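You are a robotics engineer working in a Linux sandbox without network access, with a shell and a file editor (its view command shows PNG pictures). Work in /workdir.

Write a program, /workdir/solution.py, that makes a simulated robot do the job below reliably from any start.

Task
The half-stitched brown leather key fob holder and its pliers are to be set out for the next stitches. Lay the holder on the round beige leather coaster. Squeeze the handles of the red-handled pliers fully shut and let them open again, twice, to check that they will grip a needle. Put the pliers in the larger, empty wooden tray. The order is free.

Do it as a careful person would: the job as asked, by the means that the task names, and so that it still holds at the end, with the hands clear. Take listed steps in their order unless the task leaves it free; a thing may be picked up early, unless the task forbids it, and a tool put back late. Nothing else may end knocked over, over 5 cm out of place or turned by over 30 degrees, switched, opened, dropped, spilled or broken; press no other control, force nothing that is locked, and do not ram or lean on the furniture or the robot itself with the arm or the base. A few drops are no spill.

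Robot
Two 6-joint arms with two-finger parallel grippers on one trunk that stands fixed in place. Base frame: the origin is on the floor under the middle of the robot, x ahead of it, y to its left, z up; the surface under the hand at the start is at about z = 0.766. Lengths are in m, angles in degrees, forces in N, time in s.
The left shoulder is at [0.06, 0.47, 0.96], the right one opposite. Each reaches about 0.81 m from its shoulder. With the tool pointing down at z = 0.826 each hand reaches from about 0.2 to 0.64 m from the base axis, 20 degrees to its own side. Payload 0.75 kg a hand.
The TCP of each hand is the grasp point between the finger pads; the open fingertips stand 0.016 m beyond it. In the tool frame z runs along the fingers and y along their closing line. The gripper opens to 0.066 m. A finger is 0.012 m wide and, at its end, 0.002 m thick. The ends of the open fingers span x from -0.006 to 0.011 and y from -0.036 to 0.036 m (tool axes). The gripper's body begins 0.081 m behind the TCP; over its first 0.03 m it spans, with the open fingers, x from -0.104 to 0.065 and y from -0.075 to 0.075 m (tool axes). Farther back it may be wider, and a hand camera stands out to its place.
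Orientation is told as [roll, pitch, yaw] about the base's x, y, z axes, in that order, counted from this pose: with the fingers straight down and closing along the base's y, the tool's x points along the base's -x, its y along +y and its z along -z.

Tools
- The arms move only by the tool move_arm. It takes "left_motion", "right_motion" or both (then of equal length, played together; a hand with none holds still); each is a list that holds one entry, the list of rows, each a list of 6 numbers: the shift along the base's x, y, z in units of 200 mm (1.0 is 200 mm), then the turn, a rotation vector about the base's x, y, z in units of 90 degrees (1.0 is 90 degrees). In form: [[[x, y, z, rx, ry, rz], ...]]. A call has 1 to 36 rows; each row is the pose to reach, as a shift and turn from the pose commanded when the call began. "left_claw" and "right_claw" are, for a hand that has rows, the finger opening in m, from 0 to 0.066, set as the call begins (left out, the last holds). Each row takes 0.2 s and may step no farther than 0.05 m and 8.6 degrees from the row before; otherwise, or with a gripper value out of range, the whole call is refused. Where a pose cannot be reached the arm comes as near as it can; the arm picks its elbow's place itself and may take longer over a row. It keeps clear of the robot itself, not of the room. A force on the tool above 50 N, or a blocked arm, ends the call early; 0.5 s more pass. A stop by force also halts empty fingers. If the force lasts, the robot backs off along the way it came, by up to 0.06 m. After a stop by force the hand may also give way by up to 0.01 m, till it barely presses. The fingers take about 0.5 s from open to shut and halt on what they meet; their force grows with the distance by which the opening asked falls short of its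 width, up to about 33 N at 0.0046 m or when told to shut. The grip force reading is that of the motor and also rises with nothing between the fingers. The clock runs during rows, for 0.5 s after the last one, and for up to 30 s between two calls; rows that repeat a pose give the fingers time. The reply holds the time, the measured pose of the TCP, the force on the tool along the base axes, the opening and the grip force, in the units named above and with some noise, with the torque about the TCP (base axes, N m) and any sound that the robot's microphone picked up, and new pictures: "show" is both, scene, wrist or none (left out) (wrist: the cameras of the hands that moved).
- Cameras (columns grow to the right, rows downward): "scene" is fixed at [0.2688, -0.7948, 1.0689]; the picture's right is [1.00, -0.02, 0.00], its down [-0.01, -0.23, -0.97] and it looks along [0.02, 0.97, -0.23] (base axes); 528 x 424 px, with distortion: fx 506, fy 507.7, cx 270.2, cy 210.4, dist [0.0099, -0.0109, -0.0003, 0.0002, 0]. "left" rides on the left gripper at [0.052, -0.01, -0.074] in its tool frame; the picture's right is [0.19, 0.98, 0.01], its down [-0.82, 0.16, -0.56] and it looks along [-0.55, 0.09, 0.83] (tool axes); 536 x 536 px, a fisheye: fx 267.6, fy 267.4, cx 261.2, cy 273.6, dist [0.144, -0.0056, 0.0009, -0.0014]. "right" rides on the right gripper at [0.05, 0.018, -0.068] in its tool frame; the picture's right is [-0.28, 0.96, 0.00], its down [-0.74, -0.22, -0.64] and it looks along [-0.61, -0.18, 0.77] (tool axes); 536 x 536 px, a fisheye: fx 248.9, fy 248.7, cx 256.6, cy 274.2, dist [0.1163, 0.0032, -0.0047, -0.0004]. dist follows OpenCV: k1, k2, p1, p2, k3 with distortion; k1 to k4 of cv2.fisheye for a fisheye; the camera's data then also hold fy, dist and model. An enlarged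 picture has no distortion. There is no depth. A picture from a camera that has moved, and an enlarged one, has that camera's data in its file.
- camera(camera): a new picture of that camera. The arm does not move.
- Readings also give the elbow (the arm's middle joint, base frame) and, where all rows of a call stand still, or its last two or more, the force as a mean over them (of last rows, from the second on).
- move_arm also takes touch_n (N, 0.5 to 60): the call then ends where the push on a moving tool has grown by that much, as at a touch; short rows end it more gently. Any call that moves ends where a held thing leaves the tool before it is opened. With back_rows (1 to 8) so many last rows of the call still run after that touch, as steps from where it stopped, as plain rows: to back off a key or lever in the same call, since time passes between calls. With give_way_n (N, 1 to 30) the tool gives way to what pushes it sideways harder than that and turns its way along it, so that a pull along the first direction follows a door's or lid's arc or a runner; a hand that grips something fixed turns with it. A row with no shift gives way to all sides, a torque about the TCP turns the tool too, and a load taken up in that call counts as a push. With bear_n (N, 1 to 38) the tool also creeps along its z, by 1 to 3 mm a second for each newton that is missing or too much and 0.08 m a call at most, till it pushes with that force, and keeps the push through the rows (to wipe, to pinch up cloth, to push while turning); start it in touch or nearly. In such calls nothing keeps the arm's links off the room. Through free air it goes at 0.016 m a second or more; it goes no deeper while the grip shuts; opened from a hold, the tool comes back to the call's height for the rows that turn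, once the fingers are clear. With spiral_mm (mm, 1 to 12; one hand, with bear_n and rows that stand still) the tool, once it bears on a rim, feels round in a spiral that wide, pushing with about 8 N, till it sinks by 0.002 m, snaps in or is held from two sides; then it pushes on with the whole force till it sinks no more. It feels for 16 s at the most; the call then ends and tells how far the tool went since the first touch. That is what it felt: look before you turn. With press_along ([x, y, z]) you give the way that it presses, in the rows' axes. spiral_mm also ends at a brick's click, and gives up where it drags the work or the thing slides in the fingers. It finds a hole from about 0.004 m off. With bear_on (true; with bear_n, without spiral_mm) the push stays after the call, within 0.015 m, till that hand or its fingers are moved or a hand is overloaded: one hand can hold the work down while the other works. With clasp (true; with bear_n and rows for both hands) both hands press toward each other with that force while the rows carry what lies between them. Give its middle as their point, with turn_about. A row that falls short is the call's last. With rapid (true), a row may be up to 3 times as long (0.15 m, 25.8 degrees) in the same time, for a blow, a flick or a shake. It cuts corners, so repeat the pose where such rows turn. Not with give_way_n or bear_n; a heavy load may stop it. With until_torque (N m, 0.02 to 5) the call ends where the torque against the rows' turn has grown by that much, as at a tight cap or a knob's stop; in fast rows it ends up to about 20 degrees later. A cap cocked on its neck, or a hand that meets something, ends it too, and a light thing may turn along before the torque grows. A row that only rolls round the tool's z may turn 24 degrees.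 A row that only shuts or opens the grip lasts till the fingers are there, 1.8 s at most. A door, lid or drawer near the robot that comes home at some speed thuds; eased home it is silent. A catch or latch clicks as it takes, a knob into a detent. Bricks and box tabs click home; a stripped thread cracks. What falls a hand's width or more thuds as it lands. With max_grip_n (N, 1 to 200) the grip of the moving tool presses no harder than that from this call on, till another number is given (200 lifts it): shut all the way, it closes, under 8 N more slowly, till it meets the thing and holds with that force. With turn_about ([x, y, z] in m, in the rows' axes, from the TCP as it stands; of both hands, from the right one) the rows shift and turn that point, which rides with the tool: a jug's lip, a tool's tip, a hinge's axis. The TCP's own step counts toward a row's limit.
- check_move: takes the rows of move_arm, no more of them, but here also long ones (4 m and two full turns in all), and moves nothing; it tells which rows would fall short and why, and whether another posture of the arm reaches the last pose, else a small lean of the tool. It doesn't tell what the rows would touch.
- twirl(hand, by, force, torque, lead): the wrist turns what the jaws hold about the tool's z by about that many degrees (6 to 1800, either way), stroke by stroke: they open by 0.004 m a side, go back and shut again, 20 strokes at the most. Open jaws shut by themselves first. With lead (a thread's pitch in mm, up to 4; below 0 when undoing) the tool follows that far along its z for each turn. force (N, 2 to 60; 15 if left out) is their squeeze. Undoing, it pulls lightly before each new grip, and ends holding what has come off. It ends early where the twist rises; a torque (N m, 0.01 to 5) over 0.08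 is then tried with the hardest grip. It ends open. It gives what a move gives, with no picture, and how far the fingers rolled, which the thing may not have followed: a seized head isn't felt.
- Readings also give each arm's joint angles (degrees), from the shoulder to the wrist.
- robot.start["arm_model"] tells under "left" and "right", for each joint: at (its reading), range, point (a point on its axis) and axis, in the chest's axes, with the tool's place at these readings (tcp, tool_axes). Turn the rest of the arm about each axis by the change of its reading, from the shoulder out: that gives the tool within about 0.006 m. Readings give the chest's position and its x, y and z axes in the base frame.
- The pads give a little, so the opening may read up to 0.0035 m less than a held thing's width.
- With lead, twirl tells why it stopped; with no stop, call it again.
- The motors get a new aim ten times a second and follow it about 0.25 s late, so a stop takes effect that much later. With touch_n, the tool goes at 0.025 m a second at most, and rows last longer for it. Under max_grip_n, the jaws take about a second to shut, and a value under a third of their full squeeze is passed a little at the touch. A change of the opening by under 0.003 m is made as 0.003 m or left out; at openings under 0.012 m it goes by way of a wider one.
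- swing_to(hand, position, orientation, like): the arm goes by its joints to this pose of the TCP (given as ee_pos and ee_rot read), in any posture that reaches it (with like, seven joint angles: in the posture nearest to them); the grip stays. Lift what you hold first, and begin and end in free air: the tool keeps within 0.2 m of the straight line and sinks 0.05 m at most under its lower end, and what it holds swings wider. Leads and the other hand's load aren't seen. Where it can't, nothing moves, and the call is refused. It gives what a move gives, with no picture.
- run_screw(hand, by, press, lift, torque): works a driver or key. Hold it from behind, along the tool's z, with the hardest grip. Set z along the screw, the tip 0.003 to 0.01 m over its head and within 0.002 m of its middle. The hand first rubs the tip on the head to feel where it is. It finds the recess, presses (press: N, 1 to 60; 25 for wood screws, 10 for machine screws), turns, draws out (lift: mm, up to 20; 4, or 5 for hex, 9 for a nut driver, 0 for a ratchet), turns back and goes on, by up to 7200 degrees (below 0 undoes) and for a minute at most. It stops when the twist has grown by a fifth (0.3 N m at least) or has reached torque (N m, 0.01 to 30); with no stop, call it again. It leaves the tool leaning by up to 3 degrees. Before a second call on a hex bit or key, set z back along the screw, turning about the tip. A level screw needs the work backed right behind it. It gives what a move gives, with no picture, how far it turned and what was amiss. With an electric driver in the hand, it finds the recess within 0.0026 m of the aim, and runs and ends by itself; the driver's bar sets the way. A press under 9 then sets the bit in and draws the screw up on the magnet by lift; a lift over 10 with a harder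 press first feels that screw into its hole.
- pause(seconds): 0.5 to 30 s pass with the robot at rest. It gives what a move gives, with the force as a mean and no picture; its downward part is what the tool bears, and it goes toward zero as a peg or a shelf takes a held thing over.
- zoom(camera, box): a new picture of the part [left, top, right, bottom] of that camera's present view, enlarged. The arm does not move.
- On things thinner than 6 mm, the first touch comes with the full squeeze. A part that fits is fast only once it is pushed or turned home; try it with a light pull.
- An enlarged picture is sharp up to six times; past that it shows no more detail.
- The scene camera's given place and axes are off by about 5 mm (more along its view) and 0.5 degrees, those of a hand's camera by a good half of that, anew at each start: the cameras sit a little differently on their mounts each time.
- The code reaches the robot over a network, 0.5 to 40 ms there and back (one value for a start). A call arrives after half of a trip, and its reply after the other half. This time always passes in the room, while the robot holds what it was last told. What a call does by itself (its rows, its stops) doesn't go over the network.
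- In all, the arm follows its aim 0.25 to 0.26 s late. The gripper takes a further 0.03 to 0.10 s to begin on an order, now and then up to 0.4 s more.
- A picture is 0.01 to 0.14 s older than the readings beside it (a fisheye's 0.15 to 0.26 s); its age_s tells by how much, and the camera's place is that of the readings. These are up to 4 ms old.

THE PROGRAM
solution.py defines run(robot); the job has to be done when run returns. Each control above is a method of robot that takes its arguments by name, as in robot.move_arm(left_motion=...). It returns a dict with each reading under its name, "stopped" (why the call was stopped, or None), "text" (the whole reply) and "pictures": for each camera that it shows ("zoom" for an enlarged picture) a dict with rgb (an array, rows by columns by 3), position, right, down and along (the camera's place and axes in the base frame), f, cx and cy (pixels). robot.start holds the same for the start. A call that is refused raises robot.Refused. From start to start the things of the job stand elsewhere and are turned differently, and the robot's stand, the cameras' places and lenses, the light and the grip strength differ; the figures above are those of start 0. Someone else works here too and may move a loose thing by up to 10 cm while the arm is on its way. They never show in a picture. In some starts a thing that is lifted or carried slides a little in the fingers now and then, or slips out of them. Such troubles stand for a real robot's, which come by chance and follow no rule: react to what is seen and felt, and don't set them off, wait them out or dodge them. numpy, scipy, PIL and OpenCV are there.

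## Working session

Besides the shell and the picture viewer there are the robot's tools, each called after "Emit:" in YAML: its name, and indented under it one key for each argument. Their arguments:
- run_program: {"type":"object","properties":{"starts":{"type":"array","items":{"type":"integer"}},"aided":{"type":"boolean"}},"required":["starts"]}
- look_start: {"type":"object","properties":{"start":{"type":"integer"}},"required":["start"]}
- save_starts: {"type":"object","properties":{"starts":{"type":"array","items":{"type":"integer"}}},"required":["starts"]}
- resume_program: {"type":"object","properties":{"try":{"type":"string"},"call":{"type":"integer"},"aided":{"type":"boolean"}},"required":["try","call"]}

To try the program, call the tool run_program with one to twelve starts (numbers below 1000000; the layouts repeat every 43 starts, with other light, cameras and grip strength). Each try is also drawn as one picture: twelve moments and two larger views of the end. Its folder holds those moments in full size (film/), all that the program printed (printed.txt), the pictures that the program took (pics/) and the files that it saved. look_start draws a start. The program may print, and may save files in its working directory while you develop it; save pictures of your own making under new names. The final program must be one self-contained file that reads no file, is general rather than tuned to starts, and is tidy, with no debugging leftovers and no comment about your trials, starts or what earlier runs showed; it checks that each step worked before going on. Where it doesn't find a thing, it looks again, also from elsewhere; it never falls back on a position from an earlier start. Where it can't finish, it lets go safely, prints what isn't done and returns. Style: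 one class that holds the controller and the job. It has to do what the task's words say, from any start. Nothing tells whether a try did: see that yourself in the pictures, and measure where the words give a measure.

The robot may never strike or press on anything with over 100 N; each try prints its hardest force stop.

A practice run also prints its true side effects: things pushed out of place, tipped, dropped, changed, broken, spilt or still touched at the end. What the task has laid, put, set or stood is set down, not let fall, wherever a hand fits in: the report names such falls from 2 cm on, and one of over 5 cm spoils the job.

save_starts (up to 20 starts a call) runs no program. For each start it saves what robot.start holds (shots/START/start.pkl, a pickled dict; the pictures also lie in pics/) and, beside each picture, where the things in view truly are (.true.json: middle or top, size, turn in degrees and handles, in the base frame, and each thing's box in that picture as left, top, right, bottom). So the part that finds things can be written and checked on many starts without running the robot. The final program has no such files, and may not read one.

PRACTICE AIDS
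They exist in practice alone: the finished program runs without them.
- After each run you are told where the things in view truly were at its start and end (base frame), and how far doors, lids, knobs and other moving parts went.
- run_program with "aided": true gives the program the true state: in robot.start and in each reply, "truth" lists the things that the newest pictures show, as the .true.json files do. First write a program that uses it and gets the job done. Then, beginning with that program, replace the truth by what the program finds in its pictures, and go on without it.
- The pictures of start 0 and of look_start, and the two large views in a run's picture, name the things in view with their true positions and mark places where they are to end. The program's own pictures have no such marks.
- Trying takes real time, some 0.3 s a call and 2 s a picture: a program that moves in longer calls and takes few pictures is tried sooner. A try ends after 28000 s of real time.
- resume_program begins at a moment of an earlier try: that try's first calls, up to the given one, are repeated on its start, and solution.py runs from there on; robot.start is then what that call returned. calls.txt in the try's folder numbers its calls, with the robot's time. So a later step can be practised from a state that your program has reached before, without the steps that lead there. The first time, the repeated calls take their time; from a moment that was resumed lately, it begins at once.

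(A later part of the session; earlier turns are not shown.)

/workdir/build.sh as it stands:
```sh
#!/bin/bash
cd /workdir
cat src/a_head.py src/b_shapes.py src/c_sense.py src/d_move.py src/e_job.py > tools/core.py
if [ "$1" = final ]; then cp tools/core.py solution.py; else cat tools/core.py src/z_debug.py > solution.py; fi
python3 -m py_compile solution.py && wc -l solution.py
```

```bash
cd /workdir && cat src/d_move.py src/e_job.py src/z_debug.py
```

```text
    # -------------------------------------------------------------------------------------- moving

    def command(self, hand, rows, **options):
        """Plays rows of shifts and rotation vectors, counted from the present command."""
        scaled = rows / np.repeat([0.2, 90 * DEG], 3)
        reply = self.robot.move_arm(**{hand + "_motion": [scaled.tolist()]}, **options)
        self.state.update(reply)
        if reply["stopped"]:
            raise RuntimeError(f"the {hand} hand was stopped: {reply['stopped']}")
        return reply

    def lead(self, hand):
        """How far the command of each joint is ahead of the joint, judged by the motors' torque."""
        tcp, axes = self.reading(hand)
        posture = self.posture(hand, tcp, axes)
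        levers = posture.shift - np.cross(posture.spin.T, self.arms[hand].hand * axes[:, 2]).T
        force, torque = (np.array(self.state[hand + key]) for key in ("_contact_force", "_wrist_torque"))
        return -np.r_[force @ levers[:, :3], torque @ posture.spin[:, 3:]] * SOFTNESS

    def coordinates(self, hand, tip, axes):
        """A pose as six numbers that can be blended without winding the wrist past its stop."""
        lean, yaw = lean_and_yaw(axes)
        waist = self.posture(hand, tip, axes).waist
        return np.r_[tip, turned(lean[:2], -yaw), waist + wrap(yaw - waist)]

    def rows_along(self, hand, path):
        """Rows that lead the soft joints along a path of coordinates, ahead by what their friction takes."""
        arm = self.arms[hand]
        frames = rotation(path[:, 5:] * UP) @ rotation(at_height(path[:, 3:5], 0.0)) @ DOWNWARD
        tcps, frames = self.to_reading(hand, path[:, :3], frames)
        spans = tcps - arm.hand * frames[..., 2] - arm.shoulder
        room = np.sqrt(MAX_STRETCH ** 2 - spans[:, 2] ** 2)
        tcps -= unit(spans * [1, 1, 0]) * np.maximum(length(spans[:, :2]) - room, 0)[:, None]
        tcps[0], frames[0] = self.reading(hand)
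        posture = self.posture(hand, tcps, frames)
        limits = (FRICTION + FRICTION_PER_REACH * posture.radius[:, None, None]) * SOFTNESS
        leads = [self.lead(hand)]
        excess = leads[0] - np.clip(leads[0], *limits[0])
        limits += [np.minimum(excess, 0), np.maximum(excess, 0)]
        for step, limit in zip(np.diff(posture.angles, axis=0), limits[1:]):
            leads.append(np.clip(leads[-1] + 10 * step, *limit))
        tcps = tcps + apply(posture.shift, leads)
        frames = rotation(apply(posture.spin, leads)) @ frames
        steps = np.diff(np.c_[tcps, rotation_vector(frames @ frames[0].T)], axis=0)
        parts = 1 + np.maximum(length(steps[:, :3]) / 0.048, length(steps[:, 3:]) / (8.3 * DEG)).astype(int)
        return np.cumsum(np.repeat(steps / parts[:, None], parts, axis=0), axis=0)[:36]

    def move(self, hand, tip, axes, pace=BRISK):
        """Moves straight to a pose, starting and ending softly."""
        goal, legs = self.coordinates(hand, tip, axes), 2
        while legs > 1:
            start = self.coordinates(hand, *self.pose(hand))
            change = goal - start
            count = 1.57 * max(length(change[:3]), length(change[3:]) / 3.2) / pace
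            legs = 1 + int(count / 26)
            share = (1 - np.cos(np.linspace(0, np.pi, 3 + int(count / legs)))) / 2
            self.command(hand, self.rows_along(hand, start + np.r_[share, 1][:, None] * change / legs))

    def settle(self, hand, tip, axes, tolerance):
        """Moves to a pose and corrects what is left of the error across the bench."""
        for _ in range(4):
            self.move(hand, tip, axes, CALM)
            if length((self.pose(hand)[0] - tip) * [1, 1, 0.3]) < tolerance:
                break

    def move_to_height(self, hand, z, pace=BRISK):
        tip, axes = self.pose(hand)
        self.move(hand, at_height(tip[:2], z), axes, pace)

    def travel(self, hand, tip, axes, pace=BRISK):
        """Goes up, across and down, so that the way across lies as high as the higher end."""
        rise = tip[2] - self.pose(hand)[0][2]
        if rise > 0.02:
            self.move_to_height(hand, tip[2], pace)
        elif rise < -0.03:
            self.move(hand, tip - rise * UP, axes, pace)
        self.move(hand, tip, axes, pace)

    def high(self):
        """A height at which the tips are clear of all that stands on the bench."""
        benches = [arm.bench for arm in self.arms.values() if arm.bench is not None]
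        return benches[0] + HIGH if benches else min(self.robot.start[hand + "_ee_pos"][2] for hand in SIDE) + 0.02

    def park(self, hand):
        place = np.array([PARK[0], SIDE[hand] * PARK[1], self.high()])
        if length(self.pose(hand)[0] - place) > 0.03:
            self.travel(hand, place, DOWNWARD)

    def relax(self, hand):
        """Takes the command back to where the hand is, so that it no longer presses."""
        posture, lead = self.posture(hand, *self.reading(hand)), self.lead(hand)
        self.command(hand, -np.outer([0.5, 1], np.r_[posture.shift @ lead, posture.spin @ lead]))

    def grip(self, hand, opening, force=200):
        """Opens or shuts the fingers, and tells the opening at which they came to rest."""
        self.command(hand, np.zeros((5, 6)), max_grip_n=force, **{hand + "_claw": opening})
        return self.state[hand + "_opening"]

    # ------------------------------------------------------------------------------------ planning

    def grasp_pose(self, hand, thing, grasp, above=0.0):
        """The hand's poses for grasps on a thing, or that far above them."""
        along, height, skew, pitch, roll, _ = np.moveaxis(grasp, -1, 0)
        yaw = thing.yaw + skew
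        xy = thing.xy + (along * thing.size)[..., None] * heading(thing.yaw)
        z = self.arms[hand].bench + thing.lift + above + height + TIP_HALF_WIDTH * np.abs(np.sin(pitch))
        # The finger nearer to the robot rides a little higher, lest it catch on the bench's edge.
        return at_height(xy, z), tool_axes(yaw, pitch, roll + 1.2 * DEG * np.sin(yaw))

    def strain(self, hand, thing, grasp):
        """How awkward grasps are for the arm; infinite if out of reach or without room for the gripper."""
        arm = self.arms[hand]
        tip, axes = self.grasp_pose(hand, thing, grasp)
        posture = self.posture(hand, *self.to_reading(hand, tip, axes))
        raised = self.posture(hand, *self.to_reading(hand, tip + 0.025 * UP, axes))
        stretch = np.maximum(posture.stretch, raised.stretch)
        twist = np.abs(wrap(lean_and_yaw(axes)[1] - posture.waist))
        corners = tip[..., None, :] + (HULL - TIP) @ np.swapaxes(axes, -1, -2)
        floor = arm.bench + np.where(depth_inside(arm.things["tray"], corners[..., :2]) > -0.035, 0.036, 0.018)
        floor = np.where(corners[..., 0] < PLATE_FRONT + 0.01, np.maximum(floor, PLATE_TOP + 0.005), floor)
        possible = ((stretch < MAX_STRETCH) & (posture.lean < arm.max_lean - 1.5 * DEG) & (posture.radius > 0.13)
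                    & (np.abs(posture.bend - 67 * DEG) < 52 * DEG) & (twist < 145 * DEG)
                    & np.all(corners[..., 2] > floor, axis=-1))
        cost = np.exp((stretch - MAX_STRETCH) / 0.008) + np.exp((posture.lean - arm.max_lean) / (3 * DEG))
        return np.where(possible, cost + (twist / (150 * DEG)) ** 4, np.inf)

    def plan(self, spot, targets, hands):
        """The easiest hand and grasp for a grip spot, and the target that suits it; None if there is none."""
        plans = []
        for hand in hands:
            grasps = spot.grasps.copy()
            grasps[:, 5] += self.strain(hand, self.arms[hand].things[spot.name], grasps)
            grasps = grasps[np.argsort(grasps[:, 5])[:100]]
            if np.isfinite(grasps[0, 5]):
                cost, grasp, place = self.best_place(hand, spot.name, grasps, targets)
                plans.append(SimpleNamespace(cost=cost, hand=hand, spot=spot, grasp=grasp, targets=targets, place=place))
        return min((plan for plan in plans if np.isfinite(plan.cost)), key=lambda plan: plan.cost, default=None)

    def best_place(self, hand, name, grasps, targets):
        """The cheapest pair of a grasp and a target, as its cost, grasp and place."""
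        places, cost = targets(hand, name)
        cost = cost + grasps[:, 5:] + self.strain(hand, places, squared_up(grasps)[:, None])
        i, k = np.unravel_index(cost.argmin(), cost.shape)
        return cost[i, k], grasps[i], placed(places, places.xy[k], places.yaw[k], places.lift)

    def in_place(self, hand, name):
        """Like the other targets, gives places for a thing and their costs: here just the one it has."""
        thing = self.arms[hand].things[name]
        return placed(thing, thing.xy[None], np.r_[thing.yaw], thing.lift), np.zeros(1)

    def in_tray(self, hand, name):
        thing, tray = (self.arms[hand].things[key] for key in (name, "tray"))
        x, y, yaw = combinations(np.arange(-3, 4) * 0.01, (-0.015, 0, 0.015), np.arange(0, 360, 10) * DEG).T
        xy = tray.xy + turned(np.c_[x, y] + 0.03 * thing.size * heading(yaw), tray.yaw)
        places = placed(thing, xy, tray.yaw + yaw, TRAY_FLOOR * tray.size)
        room = depth_inside(tray, outline(name, places)).min(axis=-1)
        roomy = room > 0.01
        return placed(thing, xy[roomy], places.yaw[roomy], places.lift), (0.014 / room[roomy]) ** 2

    def on_coaster(self, hand, name):
        thing, coaster = (self.arms[hand].things[key] for key in (name, "coaster"))
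        turn = np.arange(-170, 181, 10) * DEG
        places = placed(thing, np.tile(coaster.xy, (len(turn), 1)), thing.yaw + turn, COASTER_TOP * coaster.size)
        return places, (turn / np.pi) ** 2

    def on_the_way(self, hand, name):
        """Places on the bare bench from which one of the hands can bring a thing to its goal."""
        thing, tray, coaster = (self.arms[hand].things[key] for key in (name, "tray", "coaster"))
        x, y, turn = combinations(*[np.arange(-11, 12) * 0.02] * 2, np.arange(-160, 181, 20) * DEG).T
        xy, yaw = thing.xy + np.c_[x, y], thing.yaw + turn
        points = ground(name, placed(thing, xy, yaw, 0.0))
        covered = cKDTree(ground(name, thing)).query(points)[0] < 0.022
        cost = (5 * (self.clutter(hand, points) * ~covered).max(axis=1) + (turn / np.pi) ** 2
                + 6 * length(points.mean(axis=1) - ground(name, thing).mean(axis=0)))
        barred = ((depth_inside(tray, points) > -0.025) | (length(points - coaster.xy) < 0.06)
                  | (points[..., 0] < min(tray.xy[0], coaster.xy[0]) - 0.035))
        cost[barred.any(axis=1)] = np.inf
        best = np.argsort(cost)[:500]
        places, onward = placed(thing, xy[best], yaw[best], 0.0), []
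        spot, goal = self.ways(name)[0]
        grasps = spot.grasps[spot.grasps[:, 5] < 0.9]
        for taker in SIDE:
            goals, goal_cost = goal(taker, name)
            delivery = np.min(goal_cost + self.strain(taker, goals, squared_up(grasps)[:, None]), axis=1)
            onward.append((grasps[:, 5] + delivery)[:, None] + 3 * self.strain(taker, places, grasps[:, None]))
        return places, cost[best] + np.concatenate(onward).min(axis=0)

    def ways(self, name):
        """Where to grip a thing and where to bring it: straight to its goal, or else by way of the bench."""
        if name == "pliers":
            return [(JOINT, self.in_tray), (JOINT, self.on_the_way)]
        return [(FLANGE_EDGES, self.on_coaster), (FLANGE_EDGES, self.on_the_way), (ASKEW_SIDES, self.on_the_way)]

    def choose(self, ways, hand=None):
        """The plan for the first way that works, by this hand if it can."""
        for spot, targets in ways:
            plan = hand and self.plan(spot, targets, [hand]) or self.plan(spot, targets, SIDE)
            if plan:
                return plan
        raise RuntimeError(f"no hand reaches the {ways[0][0].name}")

    # ------------------------------------------------------------------------------------ handling

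    def approach(self, name, ways):
        """Brings open fingers to just above a thing, looking at each height; starts over if it has moved."""
        level, hand = 0, None
        for _ in range(14):
            if level < 2:
                plan = self.choose(ways, hand)
            hand = plan.hand
            tip, axes = self.grasp_pose(hand, self.arms[hand].things[name], plan.grasp, (HOVER, 0.06, 0.03, 0.0)[level])
            offset = self.coordinates(hand, tip, axes) - self.coordinates(hand, *self.pose(hand))
            if length(offset[:2]) + 0.04 * length(offset[3:]) > (np.inf, 0.07, 0.03, 0.012)[level]:
                level = 0
                continue
            if level == 3:
                return plan
            self.park(other(hand))
            self.travel(hand, tip, axes) if level == 0 else self.move(hand, tip, axes, CALM)
            self.watch(hand, name)
            level += 1
        raise RuntimeError(f"the hand does not come to rest over the {name}")

    def touch_down(self, hand, thing, grasp):
        """Goes down a little beyond a grasp's pose, and tells how far above that pose the hand was halted."""
        self.settle(hand, *self.grasp_pose(hand, thing, grasp, 0.013), 0.0015)
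        self.move(hand, *self.grasp_pose(hand, thing, grasp, -0.005), GENTLE)
        self.relax(hand)
        return self.pose(hand)[0][2] - self.grasp_pose(hand, thing, grasp)[0][2]

    def straddle(self, name, ways):
        """Sets the fingertips down on both sides of a thing."""
        plan = self.approach(name, ways)
        thing = self.arms[plan.hand].things[name]
        if plan.spot.opening < OPEN:
            self.grip(plan.hand, plan.spot.opening)
        height = self.touch_down(plan.hand, thing, plan.grasp)
        if height > plan.spot.ledge + 0.005:
            raise RuntimeError(f"the fingers came down on the {name}")
        plan.grasp[1] = np.clip(height, 0, plan.spot.ledge)
        return plan

    def clasp(self, plan):
        """Shuts the fingers, and checks by their opening that they have the right part between them."""
        spot, size = plan.spot, self.arms[plan.hand].things[plan.spot.name].size
        width = self.grip(plan.hand, 0.0, spot.force)
        if not spot.widths[0] < width / size < spot.widths[1]:
            raise RuntimeError(f"the fingers shut to {width * 1000:.0f} mm at the {spot.name}")

    def rise(self, hand):
        """Draws the fingers up and clear of what they held, and opens them."""
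        bench = self.arms[hand].bench
        if bench is not None and self.pose(hand)[0][2] < bench + 0.04:
            self.move_to_height(hand, bench + 0.05, 0.012)
        if bench is not None and self.pose(hand)[0][2] < bench + HOVER - 0.02:
            self.move_to_height(hand, bench + HOVER)
        if self.state[hand + "_opening"] < OPEN - 0.004:
            self.grip(hand, OPEN)

    def take(self, plan):
        """Grips a thing, and keeps where it sits in the hand."""
        arm, name = self.arms[plan.hand], plan.spot.name
        self.clasp(plan)
        arm.load = SimpleNamespace(name=name, grasp=squared_up(plan.grasp), origin=arm.things[name],
                                   opening=plan.spot.opening)
        tip, axes = self.pose(plan.hand)
        corners = at_height(ground(name, self.below(plan.hand)), tip[2] + np.array([[-0.002], [0.012]]))
        arm.load.corners = (corners.reshape(-1, 3) - tip) @ axes + TIP

    def below(self, hand):
        """The place straight below the thing that a hand holds."""
        arm, (tip, axes) = self.arms[hand], self.pose(hand)
        tray, coaster, load = arm.things["tray"], arm.things["coaster"], arm.load
        yaw = lean_and_yaw(axes)[1] - load.grasp[2]
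        lift = (TRAY_FLOOR * tray.size * (depth_inside(tray, tip[:2]) > 0)
                + COASTER_TOP * coaster.size * (length(tip[:2] - coaster.xy) < COASTER_RADIUS))
        return placed(load.origin, tip[:2] - load.grasp[0] * load.origin.size * heading(yaw), yaw, lift)

    def carry_to(self, hand, place, back=0.0):
        """Carries the load low over the bench, but clear of the tray, to above a place or by back behind it."""
        arm, (start, _) = self.arms[hand], self.pose(hand)
        tray, grasp = arm.things["tray"], arm.load.grasp
        crosses_tray = depth_inside(tray, np.linspace(start[:2], place.xy, 20)).max() > -0.1
        tip, axes = self.grasp_pose(hand, place, grasp, 0.02 + crosses_tray * TRAY_RIM * tray.size - place.lift)
        for _ in range(2):
            if self.pose(hand)[0][2] < tip[2] - 0.005:
                self.move_to_height(hand, tip[2], 0.01)
        self.travel(hand, tip - at_height(back * heading(place.yaw + grasp[2]), 0.0), axes, CALM)
        if not self.holds(hand):
            raise RuntimeError(f"the {arm.load.name} slipped out")

    def holds(self, hand):
        return bool(self.arms[hand].load) and self.state[hand + "_opening"] > 0.004

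    def release(self, hand):
        arm = self.arms[hand]
        self.note(hand, arm.load.name, self.below(hand))
        opening, arm.load = arm.load.opening if self.holds(hand) else None, None
        if opening:
            self.grip(hand, opening)
        self.rise(hand)

    def transfer(self, name, base):
        """Takes a thing and sets it down on its base, or on the way there; tells which hand did it."""
        plan = self.straddle(name, self.ways(name))
        hand, place, arm = plan.hand, plan.place, self.arms[plan.hand]
        self.take(plan)
        for _ in range(0 if plan.targets == self.on_the_way else 3):
            self.carry_to(hand, place, 0.045 * (base == "tray"))
            before = arm.things[base]
            self.watch(hand, base)
            if displacement(base, before, arm.things[base]) < 0.01:
                place.xy = place.xy + arm.things[base].xy - before.xy
                break
            cost, _, place = self.best_place(hand, name, arm.load.grasp[None], plan.targets)
            if not np.isfinite(cost):
                raise RuntimeError(f"the {base} has been moved out of this grasp's reach")
        self.carry_to(hand, place)
        if self.touch_down(hand, place, arm.load.grasp) > 0.012:
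            raise RuntimeError(f"the {name} met something on the way down")
        self.release(hand)
        return hand

    def let_go(self):
        """After a trouble: puts back what is still held, and lifts both hands clear."""
        for hand, arm in self.arms.items():
            with suppress(RuntimeError, self.robot.Refused):
                if self.holds(hand):
                    self.carry_to(hand, arm.load.origin)
                    self.touch_down(hand, arm.load.origin, arm.load.grasp)
            with suppress(RuntimeError, self.robot.Refused):
                self.release(hand) if arm.load else self.rise(hand)

    # ------------------------------------------------------------------------------------- the job

    def test_pliers(self):
        """Squeezes the handles shut and lets them open, till that has been done twice."""
        if self.squeezes < 2:
            plan = self.straddle("pliers", [(HANDLES, self.in_place)])
            while self.squeezes < 2:
                self.clasp(plan)
                self.squeezes += 1
                self.grip(plan.hand, OPEN)
                if not self.spot("pliers", self.look(plan.hand)):
                    raise RuntimeError("the handles are not seen open between the fingers")
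            self.rise(plan.hand)
        return True

    def stow_pliers(self):
        hand = self.transfer("pliers", "tray")
        self.watch(hand, "pliers")
        things = self.arms[hand].things
        return depth_inside(things["tray"], outline("pliers", things["pliers"])).min() > -0.003

    def lay_holder(self):
        hand = self.transfer("holder", "coaster")
        self.watch(hand, "holder")
        things = self.arms[hand].things
        return length(things["holder"].xy - things["coaster"].xy) < 0.012

    def attempt(self, step):
        for _ in range(6):
            try:
                if step():
                    return True
            except (RuntimeError, self.robot.Refused) as trouble:
                print("Trouble:", trouble)
                self.let_go()
        return False

    def run(self):
        self.survey(list(SHAPES))
        for step in (self.test_pliers, self.stow_pliers, self.lay_holder):
            if not self.attempt(step):
                print("Not done:", step.__name__)
        for hand in SIDE:
            self.park(hand)


def run(robot):
    Job(robot).run()


# ==== development harness ====
import pickle, time, traceback
np.set_printoptions(suppress=True, precision=1, linewidth=220)
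def mm(v): return np.round(np.asarray(v) * 1000, 1)
def th(t): return f"xy {mm(t.xy)} yaw {wrap(t.yaw)/DEG:.1f} size {t.size:.3f} lift {mm(t.lift)}" + (f" score {t.score:.2f}/{t.partial_score:.2f} seen {t.seen:.2f}" if hasattr(t, "score") else "")
class Debug(Job):
    def say(self, *a):
        print(f"[{self.n} t{self.state['time']:.0f}]", *a, file=self.log, flush=True)
    def __init__(self, robot):
        self.log = open("log.txt", "w"); self.n = 0; self.spots = []; self.joints = []; self.last = []; self.path = None
        super().__init__(robot)
    def tell(self, r, tag):
        T = {t["name"]: t for t in r.get("truth") or []}
        o = [f"{k[:6]} {mm(T[k]['centre'])} y{T[k].get('yaw')} t{T[k].get('tilt')}" for k in ("needle-nose pliers", "leather key fob holder") if k in T]
        if T: self.say("  TRUE", tag, *o, "joint", T.get("pliers handle", {}).get("now"))
    def rows_along(self, hand, path):
        self.path = path; return super().rows_along(hand, path)
    def command(self, hand, rows, **o):
        self.n += 1; path, self.path = self.path, None
        before = (self.reading(hand), self.lead(hand))
        try: r = super().command(hand, rows, **o)
        except RuntimeError as e:
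            self.say("STOP", e, len(rows), "F", self.state[hand + "_contact_force"], "open", mm(self.state[hand + "_opening"]), "tip", mm(self.pose(hand)[0])); raise
        if path is not None:
            frames = rotation(path[:, 5:] * UP) @ rotation(at_height(path[:, 3:5], 0.0)) @ DOWNWARD
            self.joints.append(dict(n=self.n, hand=hand, rows=rows, want=self.to_reading(hand, path[:, :3], frames), before=before, after=(self.reading(hand), self.lead(hand)),
                                    load=self.arms[hand].load and self.arms[hand].load.name, z=path[-1, 2] - (self.arms[hand].bench or 0)))
        if self.arms[hand].load: self.tell(r, "held")
        return r
    def move(self, hand, tip, axes, *a, **k):
        super().move(hand, tip, axes, *a, **k)
        p, r = self.pose(hand); b = self.arms[hand].bench or 0
        self.say("  move", hand, mm(tip - b * UP), "err", mm(p - tip), rotation_vector(r @ axes.T) / DEG, "F", self.state[hand + "_contact_force"], "open", mm(self.state[hand + "_opening"]), "str", mm(self.posture(hand, *self.reading(hand)).stretch))
    def grip(self, hand, opening, *a, **k):
        if opening and self.state[hand + "_grip_force"] > 3 and PEEK and self.squeezes >= 2: self.tell(self.robot.camera(camera=hand), "before opening"); self.n += 1
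        r = super().grip(hand, opening, *a, **k)
        self.say("grip", hand, mm(opening), "->", mm(r), self.state[hand + "_grip_force"], "tip", mm(self.pose(hand)[0] - (self.arms[hand].bench or 0) * UP))
        if opening == 0 and PEEK: self.tell(self.robot.camera(camera=hand), "shut"); self.n += 1
        return r
    def calibrate(self, hand):
        super().calibrate(hand); a = self.arms[hand]
        self.say("  cal", hand, len(a.matches), a.errors / DEG, mm(a.bench), "mount", mm(a.mount))
    def fit(self, *a, **k):
        t = super().fit(*a, **k); self.last.append(t); return t
    def keep(self, name, views, ok, L, tag):
        self.say(tag if ok else "MISS", name, views[0].hand, len(views), th(L[0]), [round(float(t.score), 2) for t in L[1:]])
        arm = self.arms[views[0].hand]
        self.spots.append(dict(n=self.n, name=name, ok=ok, thing=L[0], hand=views[0].hand, views=[[id(w) for w in arm.views].index(id(v)) for v in views], errors=arm.errors, bench=arm.bench))
    def spot(self, name, view):
        self.last = []; r = super().spot(name, view)
        if len(self.last) == 1: self.keep(name, [view], r, self.last, "same")
        self.last = []
        return r
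    def fits(self, name, views, *a, **k):
        if len(self.last) == 1: self.say("  not confirmed", name, th(self.last[0]))
        self.last = []; r = super().fits(name, views, *a, **k)
        self.keep(name, views, bool(r), sorted(self.last, key=lambda t: -t.score), "see"); self.last = []
        return r
    def choose(self, *a, **k):
        p = super().choose(*a, **k)
        self.say("plan", p.spot.name, p.hand, p.grasp[2:5] / DEG, round(p.cost, 2), p.targets.__name__, th(p.place)); return p
    def touch_down(self, hand, *a, **k):
        r = super().touch_down(hand, *a, **k); self.say("touch", mm(r)); return r
    def dump(self):
        for a in self.arms.values():
            a.matches = a.matches.astype(np.float32)
            for v in a.views: v.tones = v.marks = v.rays = None; v.clear = v.clear > 0.5
        pickle.dump((self.arms, self.spots), open("job.pkl", "wb")); pickle.dump(self.joints, open("joints.pkl", "wb"))
def run(robot):
    global PEEK
    PEEK = "truth" in robot.start
    job = Debug(robot); t = time.process_time()
    try: job.run()
    except Exception: print(traceback.format_exc()[-700:])
    print("calls", job.n, "cpu", round(time.process_time() - t)); job.dump()
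```

```bash
cd /workdir && ./build.sh && ls runs && cat tools/dbg.py | head -60
```

```text
1107 solution.py
002_start3
003_start1
003_start10
003_start14
003_start7
004_start0
004_start3
005_start11
import sys,pickle; sys.path.insert(0,'/workdir/tools')
from off3 import *
def loadrun(d):
    arms,spots=pickle.load(open(f'/workdir/runs/{d}/job.pkl','rb')); J=Job.__new__(Job); J.arms=arms
    for a in arms.values():
        for v in a.views: v.tones=np.log(v.picture['rgb']+np.float32(10)); v.clear=v.clear.astype(np.float32)
    return J,spots
def show(J,sp,half=None,px=400,thing=None):
    a=J.arms[sp['hand']]; a.errors=sp['errors']; a.bench=sp['bench']; t=thing or sp['thing']; sh=SHAPES[sp['name']]; V=[a.views[k] for k in sp['views']]
    half=half or {'tray':0.15,'pliers':0.11}.get(sp['name'],0.08); step=2*half/px; part=sh.layers[0]
    im=mosaic(J,V,t.xy,half,step,t.lift+part.z*t.size); im=(255*(im/255.)**0.7).astype(np.uint8)
    overlay(im,t.size*turned(part.edges[:,:2],t.yaw),half,step,(0,255,0) if sp['ok'] else (0,128,255))
    return im,f"{sp['n']} {sp['name']} {sp['hand']} n{len(V)} {t.score:.2f} s{t.size:.2f}"
if __name__=='__main__':
    name=sys.argv[1]; ims=[]
    for d in sys.argv[2:]:
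        d,*n=d.split(':'); J,S=loadrun(d)
        for sp in S:
            if name in(sp['name'],'all') and (not n or str(sp['n']) in n[0].split(',')):
                im,l=show(J,sp); ims.append((im,d+' '+l))
    sheet(ims,'/workdir/view/a.png',4,(400,400))
```

Emit:
run_program:
  starts: [0,1,2,7]
  aided: true

```text
start 0: the program ran to its end; ended at 309 s after 168 calls; force stops 0; side effects: none; picture: runs/006_start0/film.png
truly, at the start (base frame, m): leather key fob holder middle [0.597, 0.079, 0.777], turned -148.0 degrees; leather coaster blank middle [0.435, 0.24, 0.767], turned 91.0 degrees; pliers handle middle [0.267, 0.051, 0.77], turned to 11.0 degrees (shut 11.0, open 0.0); needle-nose pliers middle [0.29, 0.059, 0.77], turned 88.0 degrees; finished work tray middle [0.356, -0.15, 0.778], turned 56.0 degrees; thread burner button middle [0.526, -0.137, 0.782], slid to -0.0 (shut 0.0, open 0.002); thread burner middle [0.522, -0.125, 0.774], turned -74.0 degrees; clamp screw middle [0.565, 0.368, 0.847], turned to 0.0 degrees (shut 0.0, open 720.0); opened needle packet middle [0.555, 0.294, 0.766], its own corners [[0.519, 0.324, 0.766], [0.528, 0.256, 0.766], [0.59, 0.264, 0.766], [0.582, 0.332, 0.766]], 100% lying open; bone folder middle [0.592, 0.22, 0.769], turned -25.0 degrees; clamp jaw middle [0.566, 0.442, 0.848], slid to 0.0 (shut 0.0, open 0.008); waxed thread middle [0.588, -0.031, 0.766]; waxed thread middle [0.649, 0.082, 0.769]; glue spatula middle [0.638, 0.315, 0.768], turned -75.0 degrees; thread spool middle [0.599, -0.282, 0.786], turned -64.0 degrees; harness needle middle [0.637, -0.011, 0.766], turned 134.0 degrees
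truly, at the end (base frame, m): leather key fob holder middle [0.434, 0.24, 0.78], turned 171.0 degrees; leather coaster blank middle [0.438, 0.239, 0.767], turned 91.0 degrees; pliers handle middle [0.339, -0.156, 0.776], turned to 11.0 degrees (shut 11.0, open 0.0); needle-nose pliers middle [0.364, -0.155, 0.776], turned 73.0 degrees; finished work tray middle [0.356, -0.151, 0.778], turned 56.0 degrees; pen pot middle [0.386, 0.574, 0.812], turned -174.0 degrees; car key fob unlock button middle [0.421, 0.25, 0.784], slid to -0.0 (shut 0.0, open 0.001); car key fob lock button middle [0.419, 0.237, 0.784], slid to -0.0 (shut 0.0, open 0.001); car key fob middle [0.437, 0.24, 0.778], turned 170.0 degrees; clamp jaw middle [0.566, 0.442, 0.848], slid to 0.0 (shut 0.0, open 0.008); clamp screw middle [0.565, 0.368, 0.847], turned to 0.0 degrees (shut 0.0, open 720.0); thread tail middle [0.452, 0.194, 0.769]; leather wallet back middle [0.573, -0.444, 0.769], turned -87.0 degrees; opened needle packet middle [0.555, 0.294, 0.766], its own corners [[0.519, 0.324, 0.766], [0.528, 0.256, 0.766], [0.59, 0.264, 0.766], [0.582, 0.332, 0.766]], 100% lying open; leather offcut middle [0.578, 0.544, 0.767], turned 29.0 degrees; thread spool middle [0.599, -0.282, 0.786], turned -64.0 degrees
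truly, parts that move: pliers handle turns from 11 (shut) to 0 (open) degrees: 11 at the start, -0 to 11 on the way, 11 at the end; thread burner button slides from 0 (shut) to 2 (open) mm: -0 at the start, -0 to -0 on the way, -0 at the end; clamp screw turns from 0 (shut) to 720 (open) degrees: 0 at the start, 0 to 0 on the way, 0 at the end; clamp jaw slides from 0 (shut) to 8 (open) mm: 0 at the start, 0 to 0 on the way, 0 at the end; burnisher spindle turns from 0 (shut) to 360 (open) degrees: 0 at the start, 0 to 0 on the way, 0 at the end; car key fob unlock button slides from 0 (shut) to 1 (open) mm: -0 at the start, -0 to -0 on the way, -0 at the end; car key fob lock button slides from 0 (shut) to 1 (open) mm: -0 at the start, -0 to -0 on the way, -0 at the end
Trouble: the left hand was stopped: stopped in row 3 (left hand): the held thing left the tool; the commanded pose is now the measured one
calls 168 cpu 64

start 1: the program ran to its end; ended at 291 s after 155 calls; force stops 0; side effects: none; picture: runs/006_start1/film.png
truly, at the start (base frame, m): leather key fob holder middle [0.724, 0.216, 0.867], turned -146.0 degrees; leather coaster blank middle [0.496, 0.415, 0.857], turned -78.0 degrees; pliers handle middle [0.362, 0.174, 0.86], turned to 11.0 degrees (shut 11.0, open 0.0); needle-nose pliers middle [0.373, 0.2, 0.86], turned 137.0 degrees; finished work tray middle [0.487, -0.095, 0.869], turned -66.0 degrees; spare harness needle middle [0.617, 0.259, 0.855], turned -109.0 degrees; thread burner button middle [0.683, -0.019, 0.874], slid to -0.0 (shut 0.0, open 0.002); thread burner middle [0.693, -0.009, 0.864], turned -132.0 degrees; waxed thread middle [0.653, 0.146, 0.857]; edge gum bottle middle [0.574, -0.364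, 0.937], turned -58.0 degrees; lid middle [0.468, 0.642, 0.991], turned 104.0 degrees; car key fob unlock button middle [0.705, 0.213, 0.872], slid to -0.0 (shut 0.0, open 0.001); harness needle middle [0.695, 0.14, 0.856], turned 109.0 degrees; saddle tan dye bottle middle [0.468, 0.642, 0.925], turned 104.0 degrees; opened needle packet middle [0.669, 0.457, 0.856], its own corners [[0.628, 0.49, 0.855], [0.64, 0.413, 0.855], [0.71, 0.424, 0.855], [0.698, 0.501, 0.855]], 100% lying open; bone folder middle [0.714, 0.375, 0.858], turned -23.0 degrees
truly, at the end (base frame, m): leather key fob holder middle [0.498, 0.418, 0.871], turned 159.0 degrees; leather coaster blank middle [0.502, 0.415, 0.857], turned -78.0 degrees; pliers handle middle [0.469, -0.115, 0.867], turned to 11.0 degrees (shut 11.0, open 0.0); needle-nose pliers middle [0.481, -0.09, 0.866], turned 134.0 degrees; finished work tray middle [0.487, -0.095, 0.869], turned -66.0 degrees; car key fob lock button middle [0.48, 0.418, 0.876], slid to -0.0 (shut 0.0, open 0.001); car key fob unlock button middle [0.485, 0.431, 0.876], slid to -0.0 (shut 0.0, open 0.001); lid middle [0.574, -0.364, 1.014], turned -58.0 degrees; car key fob middle [0.501, 0.417, 0.868], turned 158.0 degrees; lid middle [0.468, 0.642, 0.991], turned 104.0 degrees; thread tail middle [0.513, 0.366, 0.859]; edge gum bottle middle [0.574, -0.364, 0.937], turned -58.0 degrees; saddle tan dye bottle middle [0.468, 0.642, 0.925], turned 104.0 degrees; broken needle point middle [0.629, 0.343, 0.855], turned -123.0 degrees; spare harness needle middle [0.617, 0.259, 0.855], turned -109.0 degrees; waxed thread middle [0.601, 0.223, 0.857]
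truly, parts that move: pliers handle turns from 11 (shut) to 0 (open) degrees: 11 at the start, -0 to 11 on the way, 11 at the end; thread burner button slides from 0 (shut) to 2 (open) mm: -0 at the start, -0 to -0 on the way, -0 at the end; car key fob unlock button slides from 0 (shut) to 1 (open) mm: -0 at the start, -0 to -0 on the way, -0 at the end; clamp jaw slides from 0 (shut) to 9 (open) mm: 0 at the start, 0 to 0 on the way, 0 at the end; clamp screw turns from 0 (shut) to 720 (open) degrees: 0 at the start, 0 to 0 on the way, 0 at the end; car key fob lock button slides from 0 (shut) to 1 (open) mm: -0 at the start, -0 to -0 on the way, -0 at the end; burnisher spindle turns from 0 (shut) to 360 (open) degrees: 0 at the start, 0 to 0 on the way, 0 at the end
Trouble: the left hand was stopped: stopped in row 11 (left hand): the held thing left the tool; the commanded pose is now the measured one
calls 155 cpu 56

start 2: the program ran to its end; ended at 1183 s after 578 calls; force stops 0; side effects: holder was dropped, not set down; picture: runs/006_start2/film.png
truly, at the start (base frame, m): leather key fob holder middle [0.635, 0.1, 0.794], turned -141.0 degrees; leather coaster blank middle [0.362, 0.249, 0.785], turned -20.0 degrees; pliers handle middle [0.355, 0.149, 0.788], turned to 11.0 degrees (shut 11.0, open 0.0); needle-nose pliers middle [0.354, 0.124, 0.787], turned -22.0 degrees; finished work tray middle [0.401, -0.279, 0.795], turned -40.0 degrees; clamp screw middle [0.568, 0.386, 0.865], turned to 0.0 degrees (shut 0.0, open 720.0); opened needle packet middle [0.566, 0.311, 0.784], its own corners [[0.527, 0.337, 0.783], [0.544, 0.269, 0.783], [0.606, 0.285, 0.783], [0.589, 0.352, 0.783]], 100% lying open; thread burner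 middle [0.589, -0.111, 0.791], turned -12.0 degrees; bone folder middle [0.613, 0.241, 0.786], turned -18.0 degrees; thread burner button middle [0.601, -0.114, 0.8], slid to -0.0 (shut 0.0, open 0.002); clamp jaw middle [0.559, 0.461, 0.867], slid to 0.0 (shut 0.0, open 0.008); waxed thread middle [0.572, 0.004, 0.785]; leather offcut middle [0.635, 0.388, 0.784], turned -56.0 degrees; thread spool middle [0.668, -0.237, 0.804], turned -92.0 degrees; glue spatula middle [0.712, 0.313, 0.786], turned 4.0 degrees; harness needle middle [0.691, -0.024, 0.783], turned -177.0 degrees
truly, at the end (base frame, m): leather key fob holder middle [0.366, 0.25, 0.798], turned -132.0 degrees; leather coaster blank middle [0.362, 0.249, 0.785], turned -20.0 degrees; pliers handle middle [0.397, -0.289, 0.793], turned to 11.0 degrees (shut 11.0, open 0.0); needle-nose pliers middle [0.403, -0.265, 0.793], turned 148.0 degrees; finished work tray middle [0.401, -0.279, 0.795], turned -40.0 degrees; thread tail middle [0.37, 0.248, 0.81]; lid middle [0.559, -0.471, 0.902], turned -153.0 degrees; clamp jaw middle [0.559, 0.461, 0.867], slid to 0.0 (shut 0.0, open 0.008); clamp screw middle [0.568, 0.386, 0.865], turned to 0.0 degrees (shut 0.0, open 720.0); saddle tan dye bottle middle [0.559, -0.471, 0.845], turned -153.0 degrees; leather offcut middle [0.531, 0.56, 0.784], turned 34.0 degrees; broken needle point middle [0.499, 0.219, 0.783], turned -118.0 degrees; opened needle packet middle [0.566, 0.311, 0.784], its own corners [[0.527, 0.337, 0.783], [0.544, 0.269, 0.783], [0.606, 0.285, 0.783], [0.589, 0.352, 0.783]], 100% lying open; spare harness needle middle [0.526, 0.222, 0.783], turned -49.0 degrees; waxed thread middle [0.498, 0.161, 0.789]; leather offcut middle [0.635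, 0.388, 0.784], turned -56.0 degrees
truly, parts that move: pliers handle turns from 11 (shut) to 0 (open) degrees: 11 at the start, -0 to 11 on the way, 11 at the end; clamp screw turns from 0 (shut) to 720 (open) degrees: 0 at the start, 0 to 0 on the way, 0 at the end; thread burner button slides from 0 (shut) to 2 (open) mm: -0 at the start, -0 to -0 on the way, -0 at the end; clamp jaw slides from 0 (shut) to 8 (open) mm: 0 at the start, 0 to 0 on the way, 0 at the end; car key fob unlock button slides from 0 (shut) to 1 (open) mm: -0 at the start, -0 to -0 on the way, -0 at the end; car key fob lock button slides from 0 (shut) to 1 (open) mm: -0 at the start, -0 to -0 on the way, -0 at the end
Trouble: the left hand was stopped: stopped in row 5 (left hand): the held thing left the tool; the commanded pose is now the measured one
Trouble: the left hand was stopped: stopped in row 8 (left hand): the held thing left the tool; the commanded pose is now the measured one
Trouble: not found: holder
Trouble: not found: holder
Trouble: not found: holder
Trouble: not found: holder
Not done: lay_holder
calls 578 cpu 231

start 7: the program ran to its end; ended at 363 s after 219 calls; force stops 0; side effects: spare needle was pushed out of place; spare needle was pushed out of place; picture: runs/006_start7/film.png
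truly, at the start (base frame, m): leather key fob holder middle [0.512, 0.017, 0.757], turned -141.0 degrees; leather coaster blank middle [0.286, 0.127, 0.747], turned 77.0 degrees; pliers handle middle [0.238, -0.016, 0.75], turned to 11.0 degrees (shut 11.0, open 0.0); needle-nose pliers middle [0.214, -0.023, 0.75], turned -92.0 degrees; finished work tray middle [0.355, -0.173, 0.757], turned -81.0 degrees; clamp screw middle [0.446, 0.294, 0.825], turned to 0.0 degrees (shut 0.0, open 720.0); spare harness needle middle [0.37, 0.13, 0.746], turned -49.0 degrees; opened needle packet middle [0.445, 0.221, 0.746], its own corners [[0.406, 0.246, 0.746], [0.423, 0.18, 0.746], [0.483, 0.196, 0.746], [0.466, 0.261, 0.746]], 100% lying open; spare harness needle middle [0.409, 0.075, 0.746], turned -88.0 degrees; bone folder middle [0.49, 0.153, 0.749], turned -18.0 degrees; clamp jaw middle [0.438, 0.366, 0.827], slid to 0.0 (shut 0.0, open 0.008); car key fob unlock button middle [0.496, 0.012, 0.761], slid to -0.0 (shut 0.0, open 0.001); glue spatula middle [0.555, 0.247, 0.749], turned -52.0 degrees; lid middle [0.668, 0.158, 0.851], turned -66.0 degrees; thread tail middle [0.518, -0.02, 0.746]; thread burner button middle [0.482, -0.207, 0.762], slid to -0.0 (shut 0.0, open 0.002)
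truly, at the end (base frame, m): leather key fob holder middle [0.288, 0.126, 0.76], turned -101.0 degrees; leather coaster blank middle [0.287, 0.124, 0.747], turned 77.0 degrees; pliers handle middle [0.371, -0.163, 0.756], turned to 11.0 degrees (shut 11.0, open 0.0); needle-nose pliers middle [0.351, -0.177, 0.756], turned -74.0 degrees; finished work tray middle [0.36, -0.172, 0.757], turned -80.0 degrees; clamp jaw middle [0.438, 0.366, 0.827], slid to 0.0 (shut 0.0, open 0.008); clamp screw middle [0.446, 0.294, 0.825], turned to 0.0 degrees (shut 0.0, open 720.0); pen pot middle [0.404, -0.564, 0.795], turned -19.0 degrees; opened needle packet middle [0.445, 0.221, 0.746], its own corners [[0.406, 0.246, 0.746], [0.423, 0.18, 0.746], [0.483, 0.196, 0.746], [0.466, 0.261, 0.746]], 100% lying open; car key fob middle [0.288, 0.127, 0.758], turned -101.0 degrees; thread burner button middle [0.482, -0.207, 0.762], slid to -0.0 (shut 0.0, open 0.002); car key fob unlock button middle [0.278, 0.112, 0.764], slid to -0.0 (shut 0.0, open 0.001); leather wallet back middle [0.552, -0.494, 0.749], turned -80.0 degrees; spare harness needle middle [0.364, 0.133, 0.746], turned -53.0 degrees; car key fob lock button middle [0.291, 0.109, 0.764], slid to -0.0 (shut 0.0, open 0.001); broken needle point middle [0.386, 0.134, 0.746], turned -101.0 degrees
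truly, parts that move: pliers handle turns from 11 (shut) to 0 (open) degrees: 11 at the start, -0 to 11 on the way, 11 at the end; clamp screw turns from 0 (shut) to 720 (open) degrees: 0 at the start, 0 to 0 on the way, 0 at the end; clamp jaw slides from 0 (shut) to 8 (open) mm: 0 at the start, 0 to 0 on the way, 0 at the end; car key fob unlock button slides from 0 (shut) to 1 (open) mm: -0 at the start, -0 to -0 on the way, -0 at the end; thread burner button slides from 0 (shut) to 2 (open) mm: -0 at the start, -0 to -0 on the way, -0 at the end; press ram slides from 0 (shut) to 26 (open) mm: -0 at the start, -0 to -0 on the way, -0 at the end; press lever turns from 0 (shut) to 87 (open) degrees: -0 at the start, -0 to -0 on the way, -0 at the end; red key loop ring turns from -140 (shut) to 140 (open) degrees: -0 at the start, -0 to -0 on the way, -0 at the end
Trouble: the fingers came down on the pliers
Trouble: the fingers came down on the pliers
Trouble: the fingers came down on the pliers
Trouble: the fingers came down on the pliers
Trouble: the fingers came down on the pliers
Trouble: the fingers came down on the pliers
Not done: test_pliers
Trouble: the right hand was stopped: stopped in row 5 (right hand): the held thing left the tool; the commanded pose is now the measured one
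Trouble: the right hand was stopped: stopped in row 11 (right hand): the held thing left the tool; the commanded pose is now the measured one
Trouble: the left hand was stopped: stopped in row 5 (left hand): the held thing left the tool; the commanded pose is now the measured one
calls 219 cpu 58
```

```bash
cd /workdir && for s in 0 1; do echo == $s; grep -n -B12 -A6 "STOP" runs/006_start$s/log.txt | cut -c1-220; done
```

```text
== 0
146-[100 t208] same holder left 1 xy [598.5  75. ] yaw 31.4 size 0.993 lift 0.0 score 0.78/0.78 seen 1.00 []
147-[101 t211]   move left [600.2  76.   33.5] err [-0.2 -0.5  1.3] [-0.3  0.   0.2] F [4.2, -5.5, 4.7] open 65.9 str 583.6
148-[102 t211]   cal left 914 [ 0.1 -0.  -1.4 -1.3 -3.6  0.1 -0.1 -0. ] 765.1 mount [ 53.5  -8.2 -73.1]
149-[102 t211] same holder left 1 xy [597.8  74.9] yaw 31.2 size 0.993 lift 0.0 score 0.68/0.68 seen 1.00 []
150-[103 t213]   move left [599.5  75.9  16.5] err [-1.5  1.9 -3. ] [0.4 0.4 0.1] F [-6.3, 5.6, 5.9] open 65.9 str 582.3
151-[104 t214]   move left [599.5  75.9  16.5] err [ 1.1 -1.5  0.4] [-0.2 -0.4 -0.3] F [-14.5, 17.0, 2.4] open 65.9 str 583.1
152-[105 t215]   move left [599.5  75.9  16.5] err [ 1.3  1.  -0.7] [ 0. -0.  0.] F [19.2, -21.4, -8.5] open 65.9 str 583.1
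153-[106 t216]   move left [599.5  75.9  16.5] err [-1.1  2.9 -4.8] [ 0.5  0.4 -0. ] F [11.0, -10.2, -7.8] open 65.9 str 581.9
154-[107 t218]   move left [599.5  75.9  -1.5] err [-0.7  0.5  5.2] [ 0.  -0.3 -0.2] F [-25.4, 25.6, 13.3] open 65.9 str 581.8
155-[108 t219] touch 3.4
156-[109 t222] grip left 0.0 -> 54.1 9.8 tip [600.2  71.1   7. ]
157-[109 t222]   TRUE shut needle [ 364. -155.  776.] y73.0 t0 leathe [599.  75. 777.] y-162.0 t0 joint 11.0
158:[111 t223] STOP the left hand was stopped: stopped in row 3 (left hand): the held thing left the tool; the commanded pose is now the measured one 6 F [-6.9, 9.2, 1.0] open 36.5 tip [601.1  69.1 784. ]
159-[112 t224]   TRUE held needle [ 364. -155.  776.] y73.0 t0 leathe [601.  70. 777.] y-162.0 t0 joint 11.0
160-[112 t224]   move left [601.1  69.1  26.9] err [-0.   0.4 -3.2] [ 0.1  0.1 -0.3] F [21.2, -23.6, -9.3] open 22.4 str 582.0
161-[113 t227]   TRUE held needle [ 364. -155.  776.] y73.0 t0 leathe [601.  70. 777.] y-162.0 t0 joint 11.0
162-[113 t227]   move left [599.5  75.9  26.9] err [-9.6 12.3 17. ] [-0.7 -1.2 -0.1] F [-14.3, 17.7, -0.1] open 0.0 str 600.6
163-[114 t229]   move left [589.9  88.2 110. ] err [-0.4  0.2 -1.9] [ 0.2 -0.1 -0.1] F [2.0, -1.8, -8.6] open 0.0 str 604.0
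164-[114 t229]   TRUE before opening needle [ 364. -155.  776.] y73.0 t0 leathe [601.  70. 777.] y-162.0 t0 joint 11.0
== 1
162-[113 t225]   move left [725.8 221.7 150. ] err [-32.6  12.1 -17.3] [ 0.8  1.7 -0.4] F [10.9, -2.7, 0.5] open 65.6 str 599.5
163-[114 t226]   cal left 2808 [ 0.3 -0.3  3.8 -1.8 -0.6 -0.1 -0.2 -0.1] 853.8 mount [ 49.  -10.3 -68.6]
164-[114 t226] same holder left 1 xy [698.1 232.8] yaw -22.6 size 1.110 lift 0.0 score 0.74/0.74 seen 0.98 []
165-[115 t230]   move left [700.1 231.9  15.9] err [-2.2  1.2 -1.1] [-0.2  0.   0. ] F [6.4, -2.7, 6.7] open 65.6 str 566.2
166-[116 t231]   move left [700.1 231.9  15.9] err [-1.3  0.7 -2.5] [0.4 0.4 0.2] F [-30.0, 10.5, 0.2] open 65.6 str 568.9
167-[117 t232]   move left [700.1 231.9  15.9] err [ 1.3 -0.  -0.9] [ 0.1 -0.2  0.2] F [-4.1, 1.8, 1.1] open 65.6 str 569.5
168-[118 t234]   move left [700.1 231.9  -2.1] err [ 1.4 -0.6  7.7] [-0.6 -0.8 -0.1] F [4.8, -1.8, 6.0] open 65.6 str 565.8
169-[119 t235] touch 2.7
170-[120 t237] grip left 0.0 -> 60.5 20.0 tip [700.6 231.9   5.8]
171-[120 t237]   TRUE shut needle [481. -90. 866.] y134.0 t0 leathe [684. 217. 868.] y156.0 t1 joint 11.0
172-[122 t238]   TRUE held needle [481. -90. 866.] y134.0 t0 leathe [685. 217. 884.] y156.0 t2 joint 11.0
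173-[122 t238]   move left [700.6 231.9  22.9] err [ 1.2  0.4 -1.4] [-0.1 -0.1  0.1] F [-3.1, 0.1, -9.7] open 60.5 str 569.4
174:[123 t242] STOP the left hand was stopped: stopped in row 11 (left hand): the held thing left the tool; the commanded pose is now the measured one 27 F [1.8, -0.6, 1.2] open 0.0 tip [631.6 300.7 882. ]
175-[124 t243]   move left [631.6 300.7  50. ] err [-0.3  0.4 -4.4] [0.1 0.3 0.1] F [-1.3, -0.2, -9.3] open 0.0 str 488.4
176-[125 t245]   move left [631.3 301.1 110. ] err [ 1.7 -0.6  0.1] [-0.1  0.1  0.1] F [-1.9, -0.8, -8.9] open 0.0 str 509.6
177-[125 t245]   TRUE before opening needle [481. -90. 866.] y134.0 t0 leathe [650. 253. 868.] y159.0 t1 joint 11.0
178-[127 t247] grip left 66.0 -> 65.6 0.1 tip [634.3 302.  112.7]
179-[127 t247] plan holder left [ 0. 15.  0.] 0.1 on_coaster xy [503.4 426.6] yaw -22.3 size 1.110 lift 3.9
180-[128 t249]   move left [631.6 300.7 111.3] err [-0.8  1.5 -0.8] [-0.3 -0.2  0.2] F [-32.1, 9.0, -9.5] open 65.6 str 582.5
```

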